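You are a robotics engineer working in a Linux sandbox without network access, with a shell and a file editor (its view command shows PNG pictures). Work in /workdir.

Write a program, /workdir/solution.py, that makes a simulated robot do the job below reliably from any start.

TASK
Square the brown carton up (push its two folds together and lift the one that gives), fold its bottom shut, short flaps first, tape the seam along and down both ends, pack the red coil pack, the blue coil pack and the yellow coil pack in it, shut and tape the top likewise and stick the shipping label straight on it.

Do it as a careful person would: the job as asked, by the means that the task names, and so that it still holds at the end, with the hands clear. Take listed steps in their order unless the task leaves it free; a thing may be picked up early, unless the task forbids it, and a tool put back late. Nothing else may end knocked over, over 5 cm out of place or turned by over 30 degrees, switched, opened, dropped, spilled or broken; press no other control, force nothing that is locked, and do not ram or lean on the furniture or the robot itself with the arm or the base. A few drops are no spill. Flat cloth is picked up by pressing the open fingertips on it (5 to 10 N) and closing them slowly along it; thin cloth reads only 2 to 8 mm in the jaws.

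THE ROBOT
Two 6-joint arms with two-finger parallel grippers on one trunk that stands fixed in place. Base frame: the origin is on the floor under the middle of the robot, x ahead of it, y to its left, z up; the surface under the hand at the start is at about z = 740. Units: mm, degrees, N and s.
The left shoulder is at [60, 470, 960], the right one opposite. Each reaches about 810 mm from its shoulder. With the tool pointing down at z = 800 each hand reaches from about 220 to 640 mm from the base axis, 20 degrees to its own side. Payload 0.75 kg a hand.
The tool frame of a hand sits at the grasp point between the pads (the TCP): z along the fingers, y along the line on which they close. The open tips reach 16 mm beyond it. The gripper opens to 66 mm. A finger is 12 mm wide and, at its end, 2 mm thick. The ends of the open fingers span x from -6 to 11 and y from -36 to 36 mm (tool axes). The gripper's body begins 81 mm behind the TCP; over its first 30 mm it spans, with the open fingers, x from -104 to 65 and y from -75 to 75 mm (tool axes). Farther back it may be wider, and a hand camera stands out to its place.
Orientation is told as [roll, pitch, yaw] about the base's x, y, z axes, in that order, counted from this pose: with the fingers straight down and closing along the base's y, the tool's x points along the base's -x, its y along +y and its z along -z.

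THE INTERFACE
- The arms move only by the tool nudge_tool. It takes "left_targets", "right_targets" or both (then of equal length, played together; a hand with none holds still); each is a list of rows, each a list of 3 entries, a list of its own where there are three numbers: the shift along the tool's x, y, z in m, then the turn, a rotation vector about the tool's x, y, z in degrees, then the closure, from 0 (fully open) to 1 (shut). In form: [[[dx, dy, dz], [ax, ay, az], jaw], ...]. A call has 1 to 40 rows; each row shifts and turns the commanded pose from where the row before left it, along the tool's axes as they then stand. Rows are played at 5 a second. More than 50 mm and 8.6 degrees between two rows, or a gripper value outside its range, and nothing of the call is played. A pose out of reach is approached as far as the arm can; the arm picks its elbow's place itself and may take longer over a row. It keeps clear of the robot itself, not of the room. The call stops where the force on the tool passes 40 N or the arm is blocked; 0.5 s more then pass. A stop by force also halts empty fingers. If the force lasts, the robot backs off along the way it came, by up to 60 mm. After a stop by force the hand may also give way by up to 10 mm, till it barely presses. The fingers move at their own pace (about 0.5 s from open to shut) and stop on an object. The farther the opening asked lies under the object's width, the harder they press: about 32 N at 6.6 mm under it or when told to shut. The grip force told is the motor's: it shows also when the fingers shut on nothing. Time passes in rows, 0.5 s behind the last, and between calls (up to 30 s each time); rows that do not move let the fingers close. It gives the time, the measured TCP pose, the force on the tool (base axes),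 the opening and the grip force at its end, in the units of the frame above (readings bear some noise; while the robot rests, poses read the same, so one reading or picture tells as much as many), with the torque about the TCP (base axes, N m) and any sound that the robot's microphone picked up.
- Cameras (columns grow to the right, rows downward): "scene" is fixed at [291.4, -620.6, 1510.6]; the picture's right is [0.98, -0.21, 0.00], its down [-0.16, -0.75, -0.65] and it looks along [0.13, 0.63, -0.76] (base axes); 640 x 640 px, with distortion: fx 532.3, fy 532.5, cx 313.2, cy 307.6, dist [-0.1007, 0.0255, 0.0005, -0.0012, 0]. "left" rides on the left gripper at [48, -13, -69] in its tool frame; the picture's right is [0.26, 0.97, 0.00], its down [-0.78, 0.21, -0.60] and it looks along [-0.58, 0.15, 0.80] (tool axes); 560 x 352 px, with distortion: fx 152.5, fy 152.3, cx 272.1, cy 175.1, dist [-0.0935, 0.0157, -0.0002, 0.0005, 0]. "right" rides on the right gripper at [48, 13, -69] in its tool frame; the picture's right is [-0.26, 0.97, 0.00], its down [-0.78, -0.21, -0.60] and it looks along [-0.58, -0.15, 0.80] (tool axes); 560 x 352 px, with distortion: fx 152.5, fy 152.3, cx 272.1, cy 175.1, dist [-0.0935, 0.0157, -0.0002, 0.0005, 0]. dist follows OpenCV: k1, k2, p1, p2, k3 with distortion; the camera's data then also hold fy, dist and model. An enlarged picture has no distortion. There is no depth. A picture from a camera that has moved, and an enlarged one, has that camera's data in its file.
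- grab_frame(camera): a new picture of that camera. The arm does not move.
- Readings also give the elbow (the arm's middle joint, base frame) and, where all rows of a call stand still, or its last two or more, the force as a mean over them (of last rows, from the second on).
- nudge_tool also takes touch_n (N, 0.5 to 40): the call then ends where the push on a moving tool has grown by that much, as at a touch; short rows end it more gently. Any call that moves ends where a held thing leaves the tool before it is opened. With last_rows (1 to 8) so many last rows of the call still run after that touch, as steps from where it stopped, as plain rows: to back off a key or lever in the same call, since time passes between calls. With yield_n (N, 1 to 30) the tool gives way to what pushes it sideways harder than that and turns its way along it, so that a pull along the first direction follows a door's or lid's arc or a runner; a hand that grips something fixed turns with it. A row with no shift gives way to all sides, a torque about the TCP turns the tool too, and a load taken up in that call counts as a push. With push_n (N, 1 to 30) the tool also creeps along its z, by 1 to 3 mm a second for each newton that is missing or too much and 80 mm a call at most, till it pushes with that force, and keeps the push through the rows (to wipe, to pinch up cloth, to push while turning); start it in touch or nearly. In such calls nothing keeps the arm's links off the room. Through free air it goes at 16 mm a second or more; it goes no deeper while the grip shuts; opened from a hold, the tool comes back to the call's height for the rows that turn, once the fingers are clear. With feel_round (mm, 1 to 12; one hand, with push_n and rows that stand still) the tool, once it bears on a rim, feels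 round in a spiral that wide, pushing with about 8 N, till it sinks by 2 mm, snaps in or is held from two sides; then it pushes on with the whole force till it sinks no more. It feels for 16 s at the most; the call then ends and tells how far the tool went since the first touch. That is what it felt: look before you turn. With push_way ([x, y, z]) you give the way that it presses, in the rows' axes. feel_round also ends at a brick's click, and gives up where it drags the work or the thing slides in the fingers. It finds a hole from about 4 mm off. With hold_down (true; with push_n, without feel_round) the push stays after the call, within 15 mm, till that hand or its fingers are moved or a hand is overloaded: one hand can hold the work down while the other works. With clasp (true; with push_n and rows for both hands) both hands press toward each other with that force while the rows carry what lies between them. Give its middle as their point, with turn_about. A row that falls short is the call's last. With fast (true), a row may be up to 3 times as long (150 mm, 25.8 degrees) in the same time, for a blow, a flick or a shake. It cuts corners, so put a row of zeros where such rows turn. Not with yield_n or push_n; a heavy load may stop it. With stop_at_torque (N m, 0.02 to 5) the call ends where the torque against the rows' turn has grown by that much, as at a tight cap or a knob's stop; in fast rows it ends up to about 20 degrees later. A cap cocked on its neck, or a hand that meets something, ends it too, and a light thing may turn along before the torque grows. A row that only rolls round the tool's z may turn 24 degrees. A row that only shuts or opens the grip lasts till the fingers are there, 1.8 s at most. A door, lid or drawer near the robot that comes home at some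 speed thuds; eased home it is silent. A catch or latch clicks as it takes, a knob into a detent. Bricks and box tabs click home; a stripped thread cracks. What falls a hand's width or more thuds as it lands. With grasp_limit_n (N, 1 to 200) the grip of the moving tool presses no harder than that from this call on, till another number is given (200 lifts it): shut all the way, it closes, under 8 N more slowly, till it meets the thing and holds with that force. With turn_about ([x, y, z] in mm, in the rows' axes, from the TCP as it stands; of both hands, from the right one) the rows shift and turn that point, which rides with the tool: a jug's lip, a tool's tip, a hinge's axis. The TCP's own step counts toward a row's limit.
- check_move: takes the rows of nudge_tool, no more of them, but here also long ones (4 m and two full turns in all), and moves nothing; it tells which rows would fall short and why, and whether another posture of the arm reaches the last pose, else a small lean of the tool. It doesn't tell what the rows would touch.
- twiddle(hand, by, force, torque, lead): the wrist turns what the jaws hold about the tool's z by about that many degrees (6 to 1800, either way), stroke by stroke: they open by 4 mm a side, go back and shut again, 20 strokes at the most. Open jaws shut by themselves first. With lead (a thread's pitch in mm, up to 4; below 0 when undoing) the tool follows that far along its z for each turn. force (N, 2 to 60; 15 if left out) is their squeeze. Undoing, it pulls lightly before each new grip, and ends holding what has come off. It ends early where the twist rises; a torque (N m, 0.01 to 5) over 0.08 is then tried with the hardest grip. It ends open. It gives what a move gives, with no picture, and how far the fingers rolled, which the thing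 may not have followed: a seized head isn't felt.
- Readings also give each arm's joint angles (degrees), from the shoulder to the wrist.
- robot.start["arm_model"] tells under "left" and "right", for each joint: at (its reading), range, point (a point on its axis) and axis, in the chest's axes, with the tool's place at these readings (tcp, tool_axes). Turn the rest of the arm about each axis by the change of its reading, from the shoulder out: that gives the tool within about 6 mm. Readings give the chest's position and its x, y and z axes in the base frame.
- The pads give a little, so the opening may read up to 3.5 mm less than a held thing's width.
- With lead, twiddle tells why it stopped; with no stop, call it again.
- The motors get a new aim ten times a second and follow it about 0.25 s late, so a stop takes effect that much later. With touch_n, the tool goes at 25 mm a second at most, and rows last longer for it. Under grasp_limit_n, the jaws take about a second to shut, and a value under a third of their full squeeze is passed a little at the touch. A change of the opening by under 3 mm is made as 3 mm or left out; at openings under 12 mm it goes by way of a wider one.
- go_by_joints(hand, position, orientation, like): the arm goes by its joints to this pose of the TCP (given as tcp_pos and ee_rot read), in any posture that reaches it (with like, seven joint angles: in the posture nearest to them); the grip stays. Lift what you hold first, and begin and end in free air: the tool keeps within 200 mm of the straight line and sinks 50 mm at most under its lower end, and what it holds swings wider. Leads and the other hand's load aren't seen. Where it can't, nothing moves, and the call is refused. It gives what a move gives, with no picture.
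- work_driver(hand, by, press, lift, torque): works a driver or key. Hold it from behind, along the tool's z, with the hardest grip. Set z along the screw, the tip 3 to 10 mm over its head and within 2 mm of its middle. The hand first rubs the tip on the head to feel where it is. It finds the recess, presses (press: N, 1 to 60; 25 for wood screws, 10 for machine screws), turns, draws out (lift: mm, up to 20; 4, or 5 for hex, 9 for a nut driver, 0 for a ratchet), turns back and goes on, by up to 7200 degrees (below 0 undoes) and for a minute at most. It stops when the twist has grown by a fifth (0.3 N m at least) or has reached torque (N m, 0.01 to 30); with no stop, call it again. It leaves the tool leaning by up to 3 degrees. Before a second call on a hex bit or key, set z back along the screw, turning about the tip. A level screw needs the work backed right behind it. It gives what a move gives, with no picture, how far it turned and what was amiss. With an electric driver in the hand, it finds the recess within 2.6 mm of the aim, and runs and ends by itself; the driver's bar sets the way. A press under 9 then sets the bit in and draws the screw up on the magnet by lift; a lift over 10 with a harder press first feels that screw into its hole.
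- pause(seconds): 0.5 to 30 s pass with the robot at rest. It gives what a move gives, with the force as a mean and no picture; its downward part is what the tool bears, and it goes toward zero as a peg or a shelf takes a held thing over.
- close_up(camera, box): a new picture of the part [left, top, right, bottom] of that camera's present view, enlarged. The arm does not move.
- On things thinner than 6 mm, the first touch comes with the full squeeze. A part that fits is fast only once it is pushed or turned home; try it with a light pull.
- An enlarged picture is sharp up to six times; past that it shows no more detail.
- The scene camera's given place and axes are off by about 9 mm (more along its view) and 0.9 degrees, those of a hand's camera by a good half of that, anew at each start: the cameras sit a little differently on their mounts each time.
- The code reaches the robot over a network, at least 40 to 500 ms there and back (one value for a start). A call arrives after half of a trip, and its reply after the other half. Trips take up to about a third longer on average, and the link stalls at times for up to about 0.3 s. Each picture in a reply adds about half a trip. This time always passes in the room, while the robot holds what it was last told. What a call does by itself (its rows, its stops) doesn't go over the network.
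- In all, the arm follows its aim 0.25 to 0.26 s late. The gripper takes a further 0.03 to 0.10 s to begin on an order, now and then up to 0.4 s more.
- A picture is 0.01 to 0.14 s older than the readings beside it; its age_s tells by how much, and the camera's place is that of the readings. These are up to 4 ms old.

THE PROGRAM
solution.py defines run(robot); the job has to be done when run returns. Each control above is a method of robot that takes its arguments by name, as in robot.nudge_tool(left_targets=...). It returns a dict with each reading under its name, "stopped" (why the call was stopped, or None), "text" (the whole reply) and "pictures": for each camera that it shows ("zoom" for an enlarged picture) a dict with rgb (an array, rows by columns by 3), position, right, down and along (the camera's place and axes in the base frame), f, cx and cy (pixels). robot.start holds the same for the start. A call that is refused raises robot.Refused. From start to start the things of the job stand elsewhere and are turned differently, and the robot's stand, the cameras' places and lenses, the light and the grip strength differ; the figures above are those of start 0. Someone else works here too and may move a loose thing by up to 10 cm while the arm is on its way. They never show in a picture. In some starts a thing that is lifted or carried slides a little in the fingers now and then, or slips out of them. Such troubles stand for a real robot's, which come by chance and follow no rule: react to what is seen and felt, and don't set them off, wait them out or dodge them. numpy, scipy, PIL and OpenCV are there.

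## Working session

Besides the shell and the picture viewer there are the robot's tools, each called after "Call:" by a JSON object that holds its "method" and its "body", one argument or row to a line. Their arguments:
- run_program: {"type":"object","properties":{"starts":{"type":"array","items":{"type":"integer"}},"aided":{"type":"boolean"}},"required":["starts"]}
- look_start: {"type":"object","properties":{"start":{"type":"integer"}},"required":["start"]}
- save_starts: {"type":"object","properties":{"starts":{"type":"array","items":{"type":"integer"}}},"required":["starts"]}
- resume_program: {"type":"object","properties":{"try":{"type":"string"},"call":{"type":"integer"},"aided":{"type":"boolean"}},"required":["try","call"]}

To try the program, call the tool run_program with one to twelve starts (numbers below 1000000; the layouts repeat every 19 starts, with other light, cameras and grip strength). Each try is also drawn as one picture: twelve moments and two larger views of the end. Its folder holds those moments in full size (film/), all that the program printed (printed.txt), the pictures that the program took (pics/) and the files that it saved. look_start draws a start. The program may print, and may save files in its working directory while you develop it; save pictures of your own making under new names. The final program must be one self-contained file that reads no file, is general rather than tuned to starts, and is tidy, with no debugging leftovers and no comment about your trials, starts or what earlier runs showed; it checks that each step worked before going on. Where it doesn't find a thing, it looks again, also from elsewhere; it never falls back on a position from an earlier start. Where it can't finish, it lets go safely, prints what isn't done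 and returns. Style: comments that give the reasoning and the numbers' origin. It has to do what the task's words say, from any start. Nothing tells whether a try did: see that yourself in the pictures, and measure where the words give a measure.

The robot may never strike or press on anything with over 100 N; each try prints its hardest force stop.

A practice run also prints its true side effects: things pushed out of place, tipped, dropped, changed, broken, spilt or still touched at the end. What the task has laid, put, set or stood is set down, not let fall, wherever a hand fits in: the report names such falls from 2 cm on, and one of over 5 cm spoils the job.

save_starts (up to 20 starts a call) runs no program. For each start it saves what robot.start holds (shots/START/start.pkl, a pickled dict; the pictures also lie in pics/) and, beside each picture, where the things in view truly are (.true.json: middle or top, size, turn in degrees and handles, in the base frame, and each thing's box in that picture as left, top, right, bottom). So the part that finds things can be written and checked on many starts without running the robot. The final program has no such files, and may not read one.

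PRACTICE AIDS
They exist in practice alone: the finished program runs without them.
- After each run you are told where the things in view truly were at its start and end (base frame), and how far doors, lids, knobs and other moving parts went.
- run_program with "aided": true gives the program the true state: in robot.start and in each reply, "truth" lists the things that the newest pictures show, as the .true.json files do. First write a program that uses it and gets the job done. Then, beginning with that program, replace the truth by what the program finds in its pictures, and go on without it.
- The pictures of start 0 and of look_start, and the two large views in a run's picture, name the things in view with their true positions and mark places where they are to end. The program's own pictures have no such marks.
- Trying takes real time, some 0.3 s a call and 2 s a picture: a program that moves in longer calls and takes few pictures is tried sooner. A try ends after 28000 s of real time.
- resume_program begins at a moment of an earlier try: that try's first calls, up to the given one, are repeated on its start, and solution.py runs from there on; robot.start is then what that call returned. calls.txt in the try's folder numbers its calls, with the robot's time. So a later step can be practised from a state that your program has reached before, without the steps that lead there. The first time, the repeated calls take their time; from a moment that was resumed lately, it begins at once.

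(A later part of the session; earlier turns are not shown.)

```bash
cd /workdir && ls && wc -l parts/* src/*.py
```

```text
__pycache__
build.sh
dry.py
film.sh
job.py
last.sh
parts
pics
runs
shots
solution.py
src
start0
tmp
tools.py
  139 parts/10_geometry.py
  128 parts/20_arm.py
  119 parts/30_shapes.py
  232 parts/40_seeing.py
  104 parts/50_room.py
  249 parts/60_motion.py
  213 parts/70_poses.py
   44 parts/80_job.py
  232 src/dev.py
   11 src/lib0.py
   66 src/rig.py
  186 src/steps.py
   53 src/vis.py
 1776 total
```

```bash
cd /workdir && cat parts/00* parts/10_* parts/20_* parts/30_*
```

```text
"""Build a flat carton up, pack three coil packs in it, tape it shut and label it.

Units are mm, degrees, N and s, in the robot's base frame. The file runs from the general to the
particular: geometry, the arms' kinematics, the shapes of the things, seeing, keeping clear of
things, moving, the hands' poses for each step, and the job itself.
"""
import itertools
import math
from collections import namedtuple
from dataclasses import dataclass, replace

import cv2
import numpy as np
from scipy import ndimage
from scipy.sparse.csgraph import dijkstra
from scipy.spatial.transform import Rotation


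class Trouble(Exception):
    """A step did not go as meant; it may be tried again."""


# ---------------------------------------------------------------------------------- geometry

X, Y, Z = np.eye(3)
TABLE = 740.0


def vec(*values):
    return np.array(values, float)


def unit(v):
    return v / np.linalg.norm(v, axis=-1, keepdims=True)


def sin(deg):
    return np.sin(np.radians(deg))


def cos(deg):
    return np.cos(np.radians(deg))


def heading(deg):
    return vec(cos(deg), sin(deg), 0)


def bearing(v):
    return math.degrees(math.atan2(v[1], v[0]))


def wrapped(deg, period=360):
    return (deg + period / 2) % period - period / 2


def leftward(v):
    """The level direction a quarter turn to the left of v."""
    return vec(-v[1], v[0], 0)


def at_height(p, z):
    return vec(p[0], p[1], z)


def columns(*axes):
    return np.stack(axes, -1)


def turned(rotation_vector):
    return Rotation.from_rotvec(np.radians(rotation_vector)).as_matrix()


def turn_of(R):
    return np.degrees(Rotation.from_matrix(R).as_rotvec())


def about(axis, deg):
    """Rotation matrices about coordinate axis 0, 1 or 2, for any array of angles."""
    i, j = (axis + 1) % 3, (axis + 2) % 3
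    R = np.zeros(np.shape(deg) + (3, 3))
    R[..., axis, axis] = 1
    R[..., i, i] = R[..., j, j] = cos(deg)
    R[..., j, i] = sin(deg)
    R[..., i, j] = -R[..., j, i]
    return R


def tool_frame(z, x):
    """Tool axes with the fingers along z and the camera side as near to x as may be."""
    z = unit(z)
    x = unit(x - z * (z @ x))
    return columns(x, vec(z[1] * x[2] - z[2] * x[1], z[2] * x[0] - z[0] * x[2], z[0] * x[1] - z[1] * x[0]), z)


class Boxes:
    """A shape as a union of turned boxes, each given as (centre, axes, size)."""

    def __init__(self, boxes=()):
        self.boxes = list(boxes)
        self.centres = np.array([b[0] for b in self.boxes], float).reshape(-1, 3)
        self.axes = np.array([b[1] for b in self.boxes], float).reshape(-1, 3, 3)
        self.halves = np.array([b[2] for b in self.boxes], float).reshape(-1, 3) / 2

    def __add__(self, other):
        return Boxes(self.boxes + other.boxes)

    def placed(self, p, R):
        return Boxes((p + R @ c, R @ A, size) for c, A, size in self.boxes)

    def distance(self, points):
        """Signed distance of points from the shape."""
        nearest = np.full(points.shape[:-1], np.inf)
        for centre, axes, half in zip(self.centres, self.axes, self.halves):
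            out = np.abs((points - centre) @ axes) - half
            nearest = np.minimum(nearest, np.sqrt((np.maximum(out, 0) ** 2).sum(-1)) + np.minimum(out.max(-1), 0))
        return nearest

    def miss(self, origins, directions):
        """By how much each line misses the shape: 0 on its outline, below 0 within it.

        A line and a box can be parted only along the line's cross product with an edge of the box.
        """
        d = directions @ self.axes
        moment = np.abs(np.cross((origins - self.centres[:, None]) @ self.axes, d))
        d, half = np.abs(d), self.halves[:, None]
        j, k = [1, 2, 0], [2, 0, 1]
        gaps = (moment - half[..., j] * d[..., k] - half[..., k] * d[..., j]) / (np.hypot(d[..., j], d[..., k]) + 1e-9)
        return gaps.max(2).min(0)

    def samples(self, spacing):
        """Points spread through the shape."""
        points = []
        for centre, axes, half in zip(self.centres, self.axes, self.halves):
            ticks = [np.linspace(-h, h, 2 * n + 1)[1::2] for h in half for n in [math.ceil(2 * h / spacing)]]
            points.append(centre + np.array(list(itertools.product(*ticks))) @ axes.T)
        return np.concatenate(points)


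# -------------------------------------------------------------------------------- kinematics

HANDS = ('left', 'right')
SIDE = {'left': -1, 'right': 1}
# Link lengths and joint ranges as robot.start['arm_model'] gives them. The elbow sits 11.25 degrees
# off the upper arm's line. The model's third joint is a dummy and is left out.
SHOULDER = {'left': vec(60, 470, 960), 'right': vec(60, -470, 960)}
UPPER_ARM, FOREARM, HAND, ELBOW_OFFSET = 305.9, 300.0, 199.7, 11.25
JOINT_RANGE = vec([-175, -104, 2, -175, -105, -175], [175, 70, 178, 175, 126, 175])
FINGERS_DOWN = np.diag([-1.0, 1.0, -1.0])      # the tool's axes at roll = pitch = yaw = 0
OPEN = 66.0
FINGERTIP = vec(2.5, 0, 16)                    # the middle between the fingers' ends, in tool axes

# A pose of the tool; `opening` None keeps the fingers as they are.
Pose = namedtuple('Pose', 'p R opening', defaults=[None])
Chain = namedtuple('Chain', 'p R elbow wrist axes')


def tip_pose(tip, R, opening=None):
    return Pose(tip - R @ FINGERTIP, R, opening)


def shifted(pose, by):
    return pose._replace(p=pose.p + by)


def between(a, b, t):
    return Pose(a.p + (b.p - a.p) * t, a.R @ turned(turn_of(a.R.T @ b.R) * t), b.opening)


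def forward(hand, q):
    """Tool pose, elbow, wrist and joint axes for any array of postures."""
    side = SIDE[hand]
    base = about(2, side * q[..., 0])
    elbow = SHOULDER[hand] + (base @ about(1, q[..., 1] + ELBOW_OFFSET))[..., 2] * UPPER_ARM
    fore = base @ about(1, q[..., 1] + q[..., 2])
    wrist = elbow + fore[..., 2] * FOREARM
    rolled = fore @ about(2, side * q[..., 3])
    R = rolled @ about(1, q[..., 4]) @ about(2, side * q[..., 5])
    axes = [side * base[..., 2], base[..., 1], base[..., 1], side * fore[..., 2], rolled[..., 1], side * R[..., 2]]
    return Chain(wrist + R[..., 2] * HAND, R, elbow, wrist, np.stack(axes, -2))


def inverse(hand, p, R):
    """Both elbow-up postures (wrist bent one way or the other) for any array of poses.

    A pose out of reach gives the stretched arm; `room_in_joints` tells.
    """
    side = SIDE[hand]
    w = p - R[..., 2] * HAND - SHOULDER[hand]
    span = np.linalg.norm(w, axis=-1)
    swing = np.degrees(np.arctan2(w[..., 1], w[..., 0]))
    slope = np.degrees(np.arctan2(np.hypot(w[..., 0], w[..., 1]), w[..., 2]))
    upper, lower = (np.degrees(np.arccos(np.clip((a * a + span * span - b * b) / (2 * a * span), -1, 1)))
                    for a, b in ((UPPER_ARM, FOREARM), (FOREARM, UPPER_ARM)))
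    M = np.swapaxes(about(2, swing) @ about(1, slope + lower), -1, -2) @ R
    postures = []
    for way in (1, -1):
        roll = np.degrees(np.arctan2(way * M[..., 1, 2], way * M[..., 0, 2]))
        bend = way * np.degrees(np.arccos(np.clip(M[..., 2, 2], -1, 1)))
        twist = np.degrees(np.arctan2(way * M[..., 2, 1], -way * M[..., 2, 0]))
        postures.append(np.stack([side * swing, slope - upper - ELBOW_OFFSET, upper + lower + ELBOW_OFFSET,
                                  side * roll, bend, side * twist], -1))
    return np.stack(postures)


def nearest_posture(hand, p, R, near):
    postures = inverse(hand, p, R)
    return postures[np.abs(postures - near).sum(-1).argmin()]


def true_pose(hand, joints, errors):
    """Where the tool is when the joints read so. `errors` are the six joints' zeros, then the shift
    and the turn of the whole arm on its stand."""
    p, R = forward(hand, joints + errors[:6])[:2]
    stand = turned(errors[9:])
    return Pose(SHOULDER[hand] + errors[6:9] + stand @ (p - SHOULDER[hand]), stand @ R)


def joints_for(hand, posture, errors):
    """What the joints read when the tool is where a flawless arm in this posture would have it."""
    p, R = forward(hand, posture)[:2]
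    back = turned(-errors[9:])
    return nearest_posture(hand, SHOULDER[hand] + back @ (p - SHOULDER[hand] - errors[6:9]), back @ R, posture) - errors[:6]


def room_in_joints(q):
    """Degrees to the nearest joint limit. An elbow within 30 degrees of straight counts as one:
    there the joints' friction reads as so much force that the robot stops itself."""
    return np.minimum(np.minimum(q - JOINT_RANGE[0], JOINT_RANGE[1] - q).min(-1), q[..., 2] - ELBOW_OFFSET - 30)


def joint_torques(hand, chain, point, force):
    """N m that the joints must give for the arm to exert `force` at `point`."""
    pivots = np.array([SHOULDER[hand]] * 2 + [chain.elbow] + [chain.wrist] * 3)
    return (chain.axes * np.cross((point - pivots) / 1000, force)).sum(1)


def own_weight_torques(hand, chain):
    """N m that carry the arm itself: three links of about 0.8 kg each."""
    links = ((2, SHOULDER[hand] + (chain.elbow - SHOULDER[hand]) * 0.7, 7.8),
             (3, chain.elbow + (chain.wrist - chain.elbow) * 0.55, 7.4),
             (6, chain.wrist + chain.R @ vec(-8, 0, 85), 7.8))
    return sum(joint_torques(hand, chain, centre, Z * weight) * (np.arange(6) < joints)
               for joints, centre, weight in links)


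def hand_balls(hand, opening):
    """Balls (x, y, z, radius in tool axes) that cover the hand: fingers, rail, motor, the camera
    on its +x side and the bracket on its -x side."""
    balls = [(0, 0, -103, 25), (0, 0, -140, 38), (0, 0, -190, 42), (50, 13 * SIDE[hand], -75, 21), (30, 0, -105, 20),
             (-60, 0, -150, 22), (-90, 0, -113, 23), (-110, 0, -135, 26)]
    for side in (-1, 1):
        y = opening / 2
        balls += [(2.5, side * (y + 1), 8, 9), (2.5, side * (y + 4), -12, 11), (0, side * (y + 8), -38, 15),
                  (0, side * (y + 12), -66, 18), (0, side * 59, -97, 18), (0, side * 32, -105, 22)]
    return vec(*balls)


def arm_balls(hand, q, tool_balls):
    """Centres and radii of balls over the arm and whatever rides on the tool, for any array of postures."""
    chain = forward(hand, q)
    on_tool = chain.p[..., None, :] + tool_balls[:, :3] @ np.swapaxes(chain.R, -1, -2)
    along = np.linspace(0, 0.8, 5)[:, None]
    on_forearm = chain.elbow[..., None, :] * (1 - along) + chain.wrist[..., None, :] * along
    return np.concatenate([on_tool, on_forearm], -2), np.r_[tool_balls[:, 3], [42] * len(along)]


# -------------------------------------------------------------------------------- the things

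# The carton's measures: hinge to hinge 220 x 150, board 4 thick and outside the hinges. The long
# flaps hinge 50.5 from the middle, the short ones a board's thickness nearer; all are 76 long.
LENGTH, WIDTH, BOARD, FLAP = 220.0, 150.0, 4.0, 76.0
LONG_HINGE, SHORT_HINGE = 50.5, 46.5
END = LENGTH / 2 + BOARD                       # from the middle to an end wall's outer face
TOP = LONG_HINGE + BOARD / 2                   # ... and to the outer face of shut flaps
# Heights of the middle: lying on a long wall, standing on open flaps, standing on shut ones.
LYING, ON_FLAPS, UPRIGHT = TABLE + WIDTH / 2 + BOARD, TABLE + LONG_HINGE + FLAP, TABLE + TOP
SPREAD, SHUT = (0, 0, 0, 0), (90, 90, 90, 90)


@dataclass
class Carton:
    """The carton: `along` points from its left end to its right one, `across` away from the robot.

    `flaps` are the angles, inward from their walls' planes, of the left, right, near and far flap on
    top; `other_flaps` those underneath. A lying carton is the standing one tipped toward the robot.
    `wall` is the angle between the lower long wall and the end walls: 2 when flat, 90 when square.
    """
    x: float
    y: float
    yaw: float
    lying: bool = True
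    wall: float = 90
    flaps: tuple = SPREAD
    other_flaps: tuple = SPREAD

    @property
    def centre(self):
        if self.lying:
            return vec(self.x, self.y, TABLE + BOARD + WIDTH / 2 * sin(self.wall))
        return vec(self.x, self.y, UPRIGHT if self.other_flaps == SHUT else ON_FLAPS)

    @property
    def along(self):
        return heading(self.yaw)

    @property
    def across(self):
        return heading(self.yaw + 90)

    def point(self, along, across, up):
        return self.centre + self.along * along + self.across * across + Z * up

    def moved(self, x, y, yaw):
        return replace(self, x=x, y=y, yaw=yaw)

    def shape(self):
        slant = heading(self.wall)
        walls = ((-X * LENGTH / 2, slant, leftward(slant), WIDTH, SHORT_HINGE),
                 (X * LENGTH / 2, slant, -leftward(slant), WIDTH, SHORT_HINGE),
                 (-slant * WIDTH / 2, X, -Y, LENGTH, LONG_HINGE),
                 (slant * WIDTH / 2, X, Y, LENGTH, LONG_HINGE))
        boxes = []
        for (inner, run, out, length, hinge), upper, lower in zip(walls, self.flaps, self.other_flaps):
            middle = inner + out * BOARD / 2
            boxes.append((middle, columns(run, out, Z), (length + BOARD * sin(self.wall), BOARD, 2 * hinge)))
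            for end, angle in ((Z, upper), (-Z, lower)):
                way, face = end * cos(angle) - out * sin(angle), out * cos(angle) + end * sin(angle)
                boxes.append((middle + end * hinge + way * FLAP / 2, columns(run, face, way), (length - 4, BOARD, FLAP)))
        return Boxes(boxes).placed(self.centre, about(2, self.yaw) @ about(0, 90 * self.lying))


def block(x, y, z, size):
    return Boxes([(vec(x, y, z), np.eye(3), size)])


def disc(x, y, z, radius, thickness):
    """Eight boxes turned about z make a 16-sided disc."""
    size = (2 * radius * 0.99, 2 * radius * 0.197, thickness)
    return Boxes((vec(x, y, z), about(2, 22.5 * i), size) for i in range(8))


@dataclass
class Thing:
    """A rigid thing that stands on the table; `z` is the height of its own origin."""
    form: Boxes
    z: float
    x: float = 0
    y: float = 0
    yaw: float = 0

    @property
    def centre(self):
        return vec(self.x, self.y, self.z)

    @property
    def axes(self):
        return about(2, self.yaw)

    def moved(self, x, y, yaw):
        return replace(self, x=x, y=y, yaw=yaw)

    def shape(self):
        return self.form.placed(self.centre, self.axes)


# The tape gun in its own axes: x from the handle to the nose, y toward the blade, z along the roll's axis.
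GUN_HANDLE = block(-88, -18, 0, (130, 22, 36))
GUN_HUB = disc(34, 11, 26, 38, 2)
GUN_ROLL = disc(34, 11, 1, 55, 50)
ROLLER, ROLLER_RADIUS = vec(137.6, -46, 0), 14
GUN_BODY = GUN_HANDLE + GUN_ROLL + block(115, -30, 0, (75, 62, 56)) + block(20, -15, -27, (130, 70, 4))
GUN = Thing(GUN_HANDLE + GUN_HUB, TABLE + 29)

# Packs, tray, label and feeder have their x along a pack's or the label's length.
PACK_SIZE = (104, 54, 44)
STICKER_SIZE = (88, 46, 0.6)
PACK = Thing(block(0, 0, 22, STICKER_SIZE), TABLE + 26)
PACK_BODY = block(0, 0, 0, PACK_SIZE)
TRAY = Thing(block(0, 0, 0, (150, 270, 14)), TABLE + 7)
LABEL_LENGTH, LABEL_WIDTH = 114, 76
LABEL = Thing(block(0, 0, 0, (LABEL_LENGTH, LABEL_WIDTH, 0.6)), TABLE + 75)
FEEDER = block(32, 0, -38, (122, 120, 74))     # in the label's axes: the label overhangs it by 30
PLATFORM = block(-110, 0, 417, (600, 1600, 832))

cat: 'parts/00*': No such file or directory
```

```bash
cd /workdir && cat parts/40_* parts/50_*
```

```text
# ------------------------------------------------------------------------------------ seeing

# Colours as ranges of ln(red / green) and ln(blue / green), which light and shade leave alone.
# A camera's cast is taken out by bringing the table to TABLE_HUE.
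TABLE_HUE = vec(-0.49, -0.12)
HUES = {'table': ((-0.80, -0.27), (-0.30, 0.06)), 'card': ((0.07, 0.38), (-0.62, -0.20)),
        'red': ((0.58, 3.0), (-0.55, 0.35)), 'blue': ((-1.6, -0.12), (0.16, 1.5)),
        'yellow': ((-0.05, 0.30), (-3.0, -0.66)), 'orange': ((0.27, 0.75), (-3.0, -0.56)),
        'grey': ((-0.14, 0.14), (-0.17, 0.14))}
# Brightness, with the table's as 1. The black robot takes on the hue of what is near it, so the dark is
# left out; white paper is told from the grey tray by being bright, though less so in a hand's shadow.
DARK, BRIGHT = 0.42, (1.3, 0.85)

# What is wrong with the robot's own figures: twelve errors of each arm (see true_pose), then shift and
# turn of each camera. The spreads follow the robot's description; the wrists carry most of its 2 to 6 degrees.
ARM_ERRORS = {'left': slice(0, 12), 'right': slice(12, 24)}
CAMERA_ERRORS = {'left': slice(24, 30), 'right': slice(30, 36), 'scene': slice(36, 42)}
ERROR_SPREAD = vec(*[0.3, 0.3, 0.3, 3, 3, 3, 4, 4, 4, 0.4, 0.4, 0.4] * 2, *[6, 6, 6, 0.5, 0.5, 0.5] * 2,
                   12, 12, 12, 0.9, 0.9, 0.9)


def hues_of(rgb):
    logs = np.log(cv2.GaussianBlur(rgb.astype(np.float32), (0, 0), 0.8) + 3)
    return logs[..., [0, 2]] - logs[..., 1:2]


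def colour_cast(rgb):
    """How far this camera shows the green table from TABLE_HUE."""
    hues = hues_of(rgb)
    green = (hues[..., 0] < -0.25) & (np.abs(hues[..., 1] + 0.14) < 0.24) & (rgb[..., 1] > 45)
    return np.median(hues[green], 0) - TABLE_HUE if green.sum() > 500 else np.zeros(2)


def camera_pose(picture):
    u, _, vt = np.linalg.svd(columns(*(vec(*picture[k]) for k in ('right', 'down', 'along'))))
    return Pose(vec(*picture['position']), u @ vt)


class View:
    """A picture and the camera that took it. `mount` is the camera's pose on the tool, whose arm's
    joints read `joints`; the scene camera has none and is mounted in the room."""

    def __init__(self, camera, picture, mount, joints, cast):
        self.camera, self.mount, self.joints = camera, mount, joints
        self.rgb = picture['rgb']
        self.hues = hues_of(self.rgb) - cast
        self.lit = np.ones(self.rgb.shape[:2], bool)
        light = cv2.GaussianBlur(self.rgb.max(2), (0, 0), 0.8)
        table = light[self.mask('table')]
        self.light = light / (np.median(table) if len(table) > 500 else 90)
        self.lit = self.light > DARK
        self.lens = vec([picture['f'], 0, picture['cx']], [0, picture.get('fy', picture['f']), picture['cy']], [0, 0, 1])
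        self.distortion = vec(*picture.get('dist', [0] * 5))
        self.tool = self.origin = self.axes = None

    def place(self, errors):
        self.tool = Pose(np.zeros(3), np.eye(3))
        if self.joints is not None:
            self.tool = true_pose(self.camera, self.joints, errors[ARM_ERRORS[self.camera]])
        error = errors[CAMERA_ERRORS[self.camera]]
        self.origin = self.tool.p + self.tool.R @ (self.mount.p + error[:3])
        self.axes = self.tool.R @ turned(error[3:]) @ self.mount.R
        return self

    def mask(self, *colours):
        found = np.zeros_like(self.lit)
        for colour in colours:
            low, high = np.transpose(HUES[colour])
            found |= ((self.hues > low) & (self.hues < high)).all(2)
        return found & self.lit

    def pixels(self, points):
        """Where points show; those behind the camera or far off its axis land outside the picture."""
        local = (points - self.origin) @ self.axes
        xy = local[..., :2] / np.maximum(local[..., 2:], 1e-3)
        r2 = (xy * xy).sum(-1, keepdims=True)
        k1, k2 = self.distortion[:2]
        return np.where(r2 < 9, xy * (1 + r2 * (k1 + r2 * k2)) * self.lens.diagonal()[:2] + self.lens[:2, 2], -9)

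    def read(self, image, points):
        """The values of `image` where the points show, 0 outside the picture."""
        u, v = np.moveaxis(np.rint(self.pixels(points)).astype(int), -1, 0)
        return np.pad(image, 1)[np.clip(v + 1, 0, image.shape[0] + 1), np.clip(u + 1, 0, image.shape[1] + 1)]

    def sights(self, pixels):
        """Lines of sight through pixels, in the camera's axes."""
        xy = cv2.undistortPointsIter(pixels.reshape(-1, 1, 2), self.lens, self.distortion, None, None,
                                     (cv2.TERM_CRITERIA_COUNT, 30, 0)) if pixels.size else pixels
        return unit(np.concatenate([xy.reshape(pixels.shape), np.ones(pixels.shape[:-1] + (1,))], -1))

    def papers(self, z, area):
        """A mask for each patch of white paper, print and all, that would have about this area at height z."""
        pale = (np.abs(self.hues) < 0.28).all(2)
        for white in (pale & (self.light > least) for least in BRIGHT):
            for contour in cv2.findContours(np.uint8(white), cv2.RETR_CCOMP, cv2.CHAIN_APPROX_NONE)[0]:
                if len(contour) > 30 and cv2.contourArea(contour, oriented=True) < 0:
                    sights = self.sights(contour[:, 0].astype(float)) @ self.axes.T
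                    border = np.float32(sights[:, :2] * (z - self.origin[2]) / np.minimum(sights[:, 2:], -1e-3))
                    if 0.3 < cv2.contourArea(cv2.convexHull(border)) / area < 1.4:
                        yield cv2.drawContours(np.zeros(white.shape, np.uint8), [contour], 0, 1, cv2.FILLED) > 0

    def outline(self, inside, outside, near, margin):
        """The border between two masks, within `margin` of the shape `near`."""
        inside = cv2.morphologyEx(inside.astype(np.uint8), cv2.MORPH_OPEN, np.ones((3, 3)))
        contours = cv2.findContours(inside, cv2.RETR_LIST, cv2.CHAIN_APPROX_NONE)[0]
        points = np.concatenate([np.zeros((0, 2), int), *(c[:, 0] for c in contours)])
        smooth = cv2.GaussianBlur(inside.astype(np.float32), (0, 0), 1.8)
        outward = unit(1e-9 - columns(*(g[points[:, 1], points[:, 0]] for g in np.gradient(smooth)[::-1])))
        steps = np.arange(-2.5, 4.01, 0.5)
        probes = np.moveaxis(points[:, None] + outward[:, None] * steps[:, None], -1, 0)[::-1]
        keep = (ndimage.map_coordinates(inside, probes[..., 1], order=0) > 0) \
            & (ndimage.map_coordinates(outside.astype(np.uint8), probes[..., -1], order=0) > 0)
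        points, outward, probes = points[keep].astype(float), outward[keep], probes[:, keep]
        # Summing the inner colour's share across the border places it to a fraction of a pixel.
        colours = columns(*(ndimage.map_coordinates(self.rgb[..., c].astype(float), probes, order=1) for c in range(3)))
        contrast = colours[:, :1] - colours[:, -1:]
        share = np.clip(((colours - colours[:, -1:]) * contrast).sum(2) / ((contrast ** 2).sum(2) + 1), 0, 1)
        points += outward * (steps[0] - 0.25 + 0.5 * share.sum(1, keepdims=True))
        sights = self.sights(np.stack([points, points + outward]))
        close = np.flatnonzero(np.abs(near.miss(self.origin, sights[0] @ self.axes.T)) < margin)
        pixel = np.linalg.norm(near.centres.mean(0) - self.origin) / self.lens[0, 0]
        return Outline(self, sights[:, close[::len(close) // 250 + 1]], math.hypot(pixel, 2))


# `sights` holds a line through each border point and one a pixel farther out; `noise` is in mm.
Outline = namedtuple('Outline', 'view sights noise')
Fit = namedtuple('Fit', 'values doubt support')


def misses(shape, outlines, which=0):
    origins = np.concatenate([np.broadcast_to(o.view.origin, o.sights[0].shape) for o in outlines])
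    return shape.miss(origins, np.concatenate([o.sights[which] @ o.view.axes.T for o in outlines]))


def fit_outlines(shapes_for, guess, spread, groups, reach):
    """The values for which the shapes' outlines lie on the ones seen.

    shapes_for(values) gives one shape for each group of outlines. Border points count only within a
    band that narrows from `reach` to 3 mm, and only if their outer side faces away from the shape.
    Returns the values, their standard deviations and the number of border points that agree.
    """
    def residuals(values, which=0):
        return np.concatenate([misses(s, g, which) for s, g in zip(shapes_for(values), groups)])

    guess, spread = vec(*guess), vec(*spread)
    noise = np.concatenate([np.full(o.sights.shape[1], o.noise) for group in groups for o in group])
    values = guess.copy()
    for band in np.r_[reach, np.geomspace(reach, 3, 9), 3]:
        r = residuals(values)
        weights = (residuals(values, 1) > r + 0.05) * np.clip(1 - (r / band) ** 2, 0, 1) / np.hypot(noise, band / 2)
        slopes = columns(*((residuals(values + step) - r) / 0.05 * weights for step in np.eye(len(values)) * 0.05))
        normal = slopes.T @ slopes + np.diag(spread ** -2)
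        values = values - np.linalg.solve(normal, slopes.T @ (r * weights) + (values - guess) / spread ** 2)
    residuals(values)
    return Fit(values, np.sqrt(np.linalg.inv(normal).diagonal()), int((weights > 0).sum()))


def search(thing, views, scores, span, turn):
    """Move the thing, by up to `span` mm and `turn` degrees, to where it covers the best of the
    views' score pictures. Returns it and the mean score, summed over the views."""
    points = thing.moved(0, 0, 0).shape().samples(20)
    points = points[::len(points) // 90 + 1]
    size = np.linalg.norm(points[:, :2], axis=1).max()
    step = min(max(span / 8, 4), size / 4)
    while True:
        shifts = np.arange(-span, span + 1, step)
        places = np.array(list(itertools.product(thing.x + shifts, thing.y + shifts, [0])))
        best = []
        for yaw in thing.yaw + np.linspace(-turn, turn, 2 * math.ceil(math.radians(turn) * size / step / 1.5) + 1):
            trial = places[:, None] + points @ about(2, yaw).T
            total = sum(view.read(score, trial).mean(1) for view, score in zip(views, scores))
            best.append((total.max(), *places[total.argmax(), :2], yaw))
        value, *pose = max(best)
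        thing = thing.moved(*pose)
        if step <= 4:
            return thing, value
        span, turn, step = 1.5 * step, min(turn, math.degrees(1.5 * step / size)), max(step / 3, 4)


def carton_masks(view):
    """The carton's pixels, and those against which its outline is to be trusted. So for all things."""
    return view.mask('card', 'orange'), view.mask('table')


def gun_masks(view):
    return view.mask('red'), view.mask('table', 'orange', 'card', 'grey')


def tray_masks(view):
    return view.mask('grey', 'red', 'blue', 'yellow'), view.mask('table')


def label_masks(view, z=LABEL.z):
    paper = np.any([np.zeros_like(view.lit), *view.papers(z, LABEL_LENGTH * LABEL_WIDTH)], 0)
    return paper, ~paper


def pack_masks(view, colour, z):
    """A pack is known by the white sticker on its top and the rim of its own colour round that."""
    near = ndimage.binary_dilation(view.mask(colour), iterations=3)
    stickers = [patch for patch in view.papers(z, np.prod(STICKER_SIZE[:2]))
                if near[ndimage.binary_dilation(patch) & ~patch].mean() > 0.45]
    return np.any([np.zeros_like(near), *stickers], 0), near


def find(thing, views, masks, span, turn):
    """The thing where the views show it, within `span` mm and `turn` degrees of where it was; else None."""
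    masks = [masks(view) for view in views]
    scores = [inside - 1.5 * view.mask('table') for view, (inside, _) in zip(views, masks)]
    thing, score = search(thing, views, scores, span, turn)
    if score < 0.25:
        return None
    outlines = [view.outline(*pair, thing.shape(), 25) for view, pair in zip(views, masks)]
    fit = fit_outlines(lambda values: [thing.moved(*values).shape()], (thing.x, thing.y, thing.yaw), (15, 15, 10), [outlines], 18)
    return thing.moved(*fit.values) if fit.support > 40 and fit.doubt.max() < 2 else None


def calibrate(views, carton):
    """The robot's errors and the flat carton's place that make all views of it agree."""
    def shapes_for(values):
        for view in views:
            view.place(values[3:])
        return [carton.moved(*values[:3]).shape()]

    outlines = [v.outline(v.mask('card'), v.mask('table'), carton.shape(), 60) for v in views]
    fit = fit_outlines(shapes_for, [carton.x, carton.y, carton.yaw, *ERROR_SPREAD * 0], [50, 50, 10, *ERROR_SPREAD],
                       [outlines], 45)
    carton = carton.moved(*fit.values[:3])
    agreement = [np.sum(np.abs(misses(carton.shape(), [o])) < 2) for o in outlines]
    return fit.values[3:], carton, agreement


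# ----------------------------------------------------------------------------- keeping clear

CELL = 10
GRID = np.stack(np.meshgrid(np.arange(120, 1000, CELL), np.arange(-1000, 800, CELL), [TABLE], indexing='ij'), -1)[:, :, 0]
CLUTTER_TOP = TABLE + 160                      # heaps of cloth stand up to 145 high
CLEARANCE = 25                                 # kept on free moves: several times the arm's lag and sag


def on_grid(values, points):
    cells = np.moveaxis((points[..., :2] - GRID[0, 0, :2]) / CELL, -1, 0)
    return ndimage.map_coordinates(values, cells, order=1, mode='nearest')


def signed_distance(region):
    """Distance from a region of the grid, below 0 within it."""
    if not region.any():
        return np.full(region.shape, 1e3)
    outside, inside = ndimage.distance_transform_edt(~region), ndimage.distance_transform_edt(region)
    return np.where(region, 0.5 - inside, outside - 0.5) * CELL


class Room:
    """What the arms must not meet: the table, the robot, the things of the job by name, and clutter,
    which is whatever else hides the table. Until the table is mapped, all of it counts as cluttered."""

    def __init__(self, scene_camera):
        self.fixed = PLATFORM + block(*scene_camera, (160, 160, 160))
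        for shoulder in SHOULDER.values():
            self.fixed += block(*shoulder - Z * 60, (190, 190, 240))
        self.things = {}
        self.from_clutter = np.full(GRID.shape[:2], -1e3)
        self.from_table = np.full(GRID.shape[:2], -1e3)

    def map_table(self, views):
        green = np.any([view.read(ndimage.binary_erosion(view.mask('table')), GRID) for view in views], 0)
        green = ndimage.binary_opening(green)
        table = cv2.fillConvexPoly(np.zeros(green.shape, np.uint8), cv2.convexHull(cv2.findNonZero(np.uint8(green))), 1) > 0
        # Known things hide a little more than they stand on, and slivers along the edge are no clutter.
        known = sum(self.things.values(), Boxes()).distance(GRID) < 35
        self.from_clutter = signed_distance(ndimage.binary_opening(table & ~green & ~known, iterations=2))
        self.from_table = signed_distance(table)

    def above_table(self, points, but=()):
        """Distance of points from all that stands on or by the table, but the named things."""
        shapes = sum((shape for name, shape in self.things.items() if name not in but), self.fixed)
        aside, above = on_grid(self.from_clutter, points), points[..., 2] - CLUTTER_TOP
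        clutter = np.hypot(np.maximum(aside, 0), np.maximum(above, 0)) + np.minimum(np.maximum(aside, above), 0)
        return np.minimum(shapes.distance(points), clutter)

    def distance(self, points, but=()):
        return np.minimum(self.above_table(points, but), points[..., 2] - TABLE)


def find_route(hand, start, goal, tool_balls, distance):
    """Postures that lead from start to goal, joined by straight moves of the joints, clear of
    everything by CLEARANCE; near the two ends only by as much as those allow.

    Shortest paths are tried through a net of postures above and between the ends, and only the
    links on such a path are checked.
    """
    ends = np.stack([start, goal])
    end_points, radii = arm_balls(hand, ends, tool_balls)
    end_room = distance(end_points) - radii

    def clear(postures):
        points = arm_balls(hand, postures, tool_balls)[0]
        allowed = (end_room[:, None] - 3 + 0.15 * np.linalg.norm(points - end_points[:, None], axis=-1)).min(0)
        return (distance(points) - radii >= np.minimum(allowed, CLEARANCE)).all(1) & (points[..., 2].max(1) < 1420)

    raised = [nearest_posture(hand, p + Z * up - R[:, 2] * back, R, q) for q in ends for p, R in [forward(hand, q)[:2]]
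              for up, back in ((50, 0), (110, 0), (180, 0), (20, 50), (80, 60))]
    rng = np.random.default_rng(0)
    for scatter in (1, 1.6, 2.4):
        blends = start + rng.random((200, 1)) * (goal - start)
        nodes = np.vstack([raised, blends + rng.normal(vec(0, -8, -5, 0, 0, 0), vec(10, 12, 12, 15, 15, 15) * scatter, (200, 6))])
        nodes = np.vstack([ends, nodes[clear(nodes) & (room_in_joints(nodes) > 3) & (np.abs(nodes[:, 4]) > 22)]])
        costs = np.linalg.norm((nodes[:, None] - nodes) * vec(1, 1, 1, 0.6, 0.6, 0.4), axis=-1) + 8
        checked = set()
        for _ in range(400):
            before = dijkstra(costs, indices=0, return_predecessors=True)[1]
            path = [1]
            while path[-1] > 0:
                path.append(before[path[-1]])
            if path[-1] < 0:
                break
            for a, b in zip(path, path[1:]):
                if (a, b) not in checked and not clear(np.linspace(nodes[a], nodes[b], int(costs[a, b] / 2))).all():
                    costs[a, b] = costs[b, a] = 0
                    break
                checked.add((a, b))
            else:
                return nodes[path[::-1]]
    raise Trouble(f'no clear way for the {hand} arm')


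def room_along(hand, p, R):
    """For runs of poses (along the last axis but the vector's), each of the two postures and the
    degrees it has to spare: from the joints' limits, and from a straight wrist, which cannot be steered."""
    postures = inverse(hand, p, R)
    room = np.minimum(room_in_joints(postures), np.abs(postures[..., 4]) - 5).min(-1)
    jumps = np.abs(np.diff(postures, axis=-2)).max((-1, -2), initial=0)
    return postures, np.where(jumps < 130, room, -90)
```

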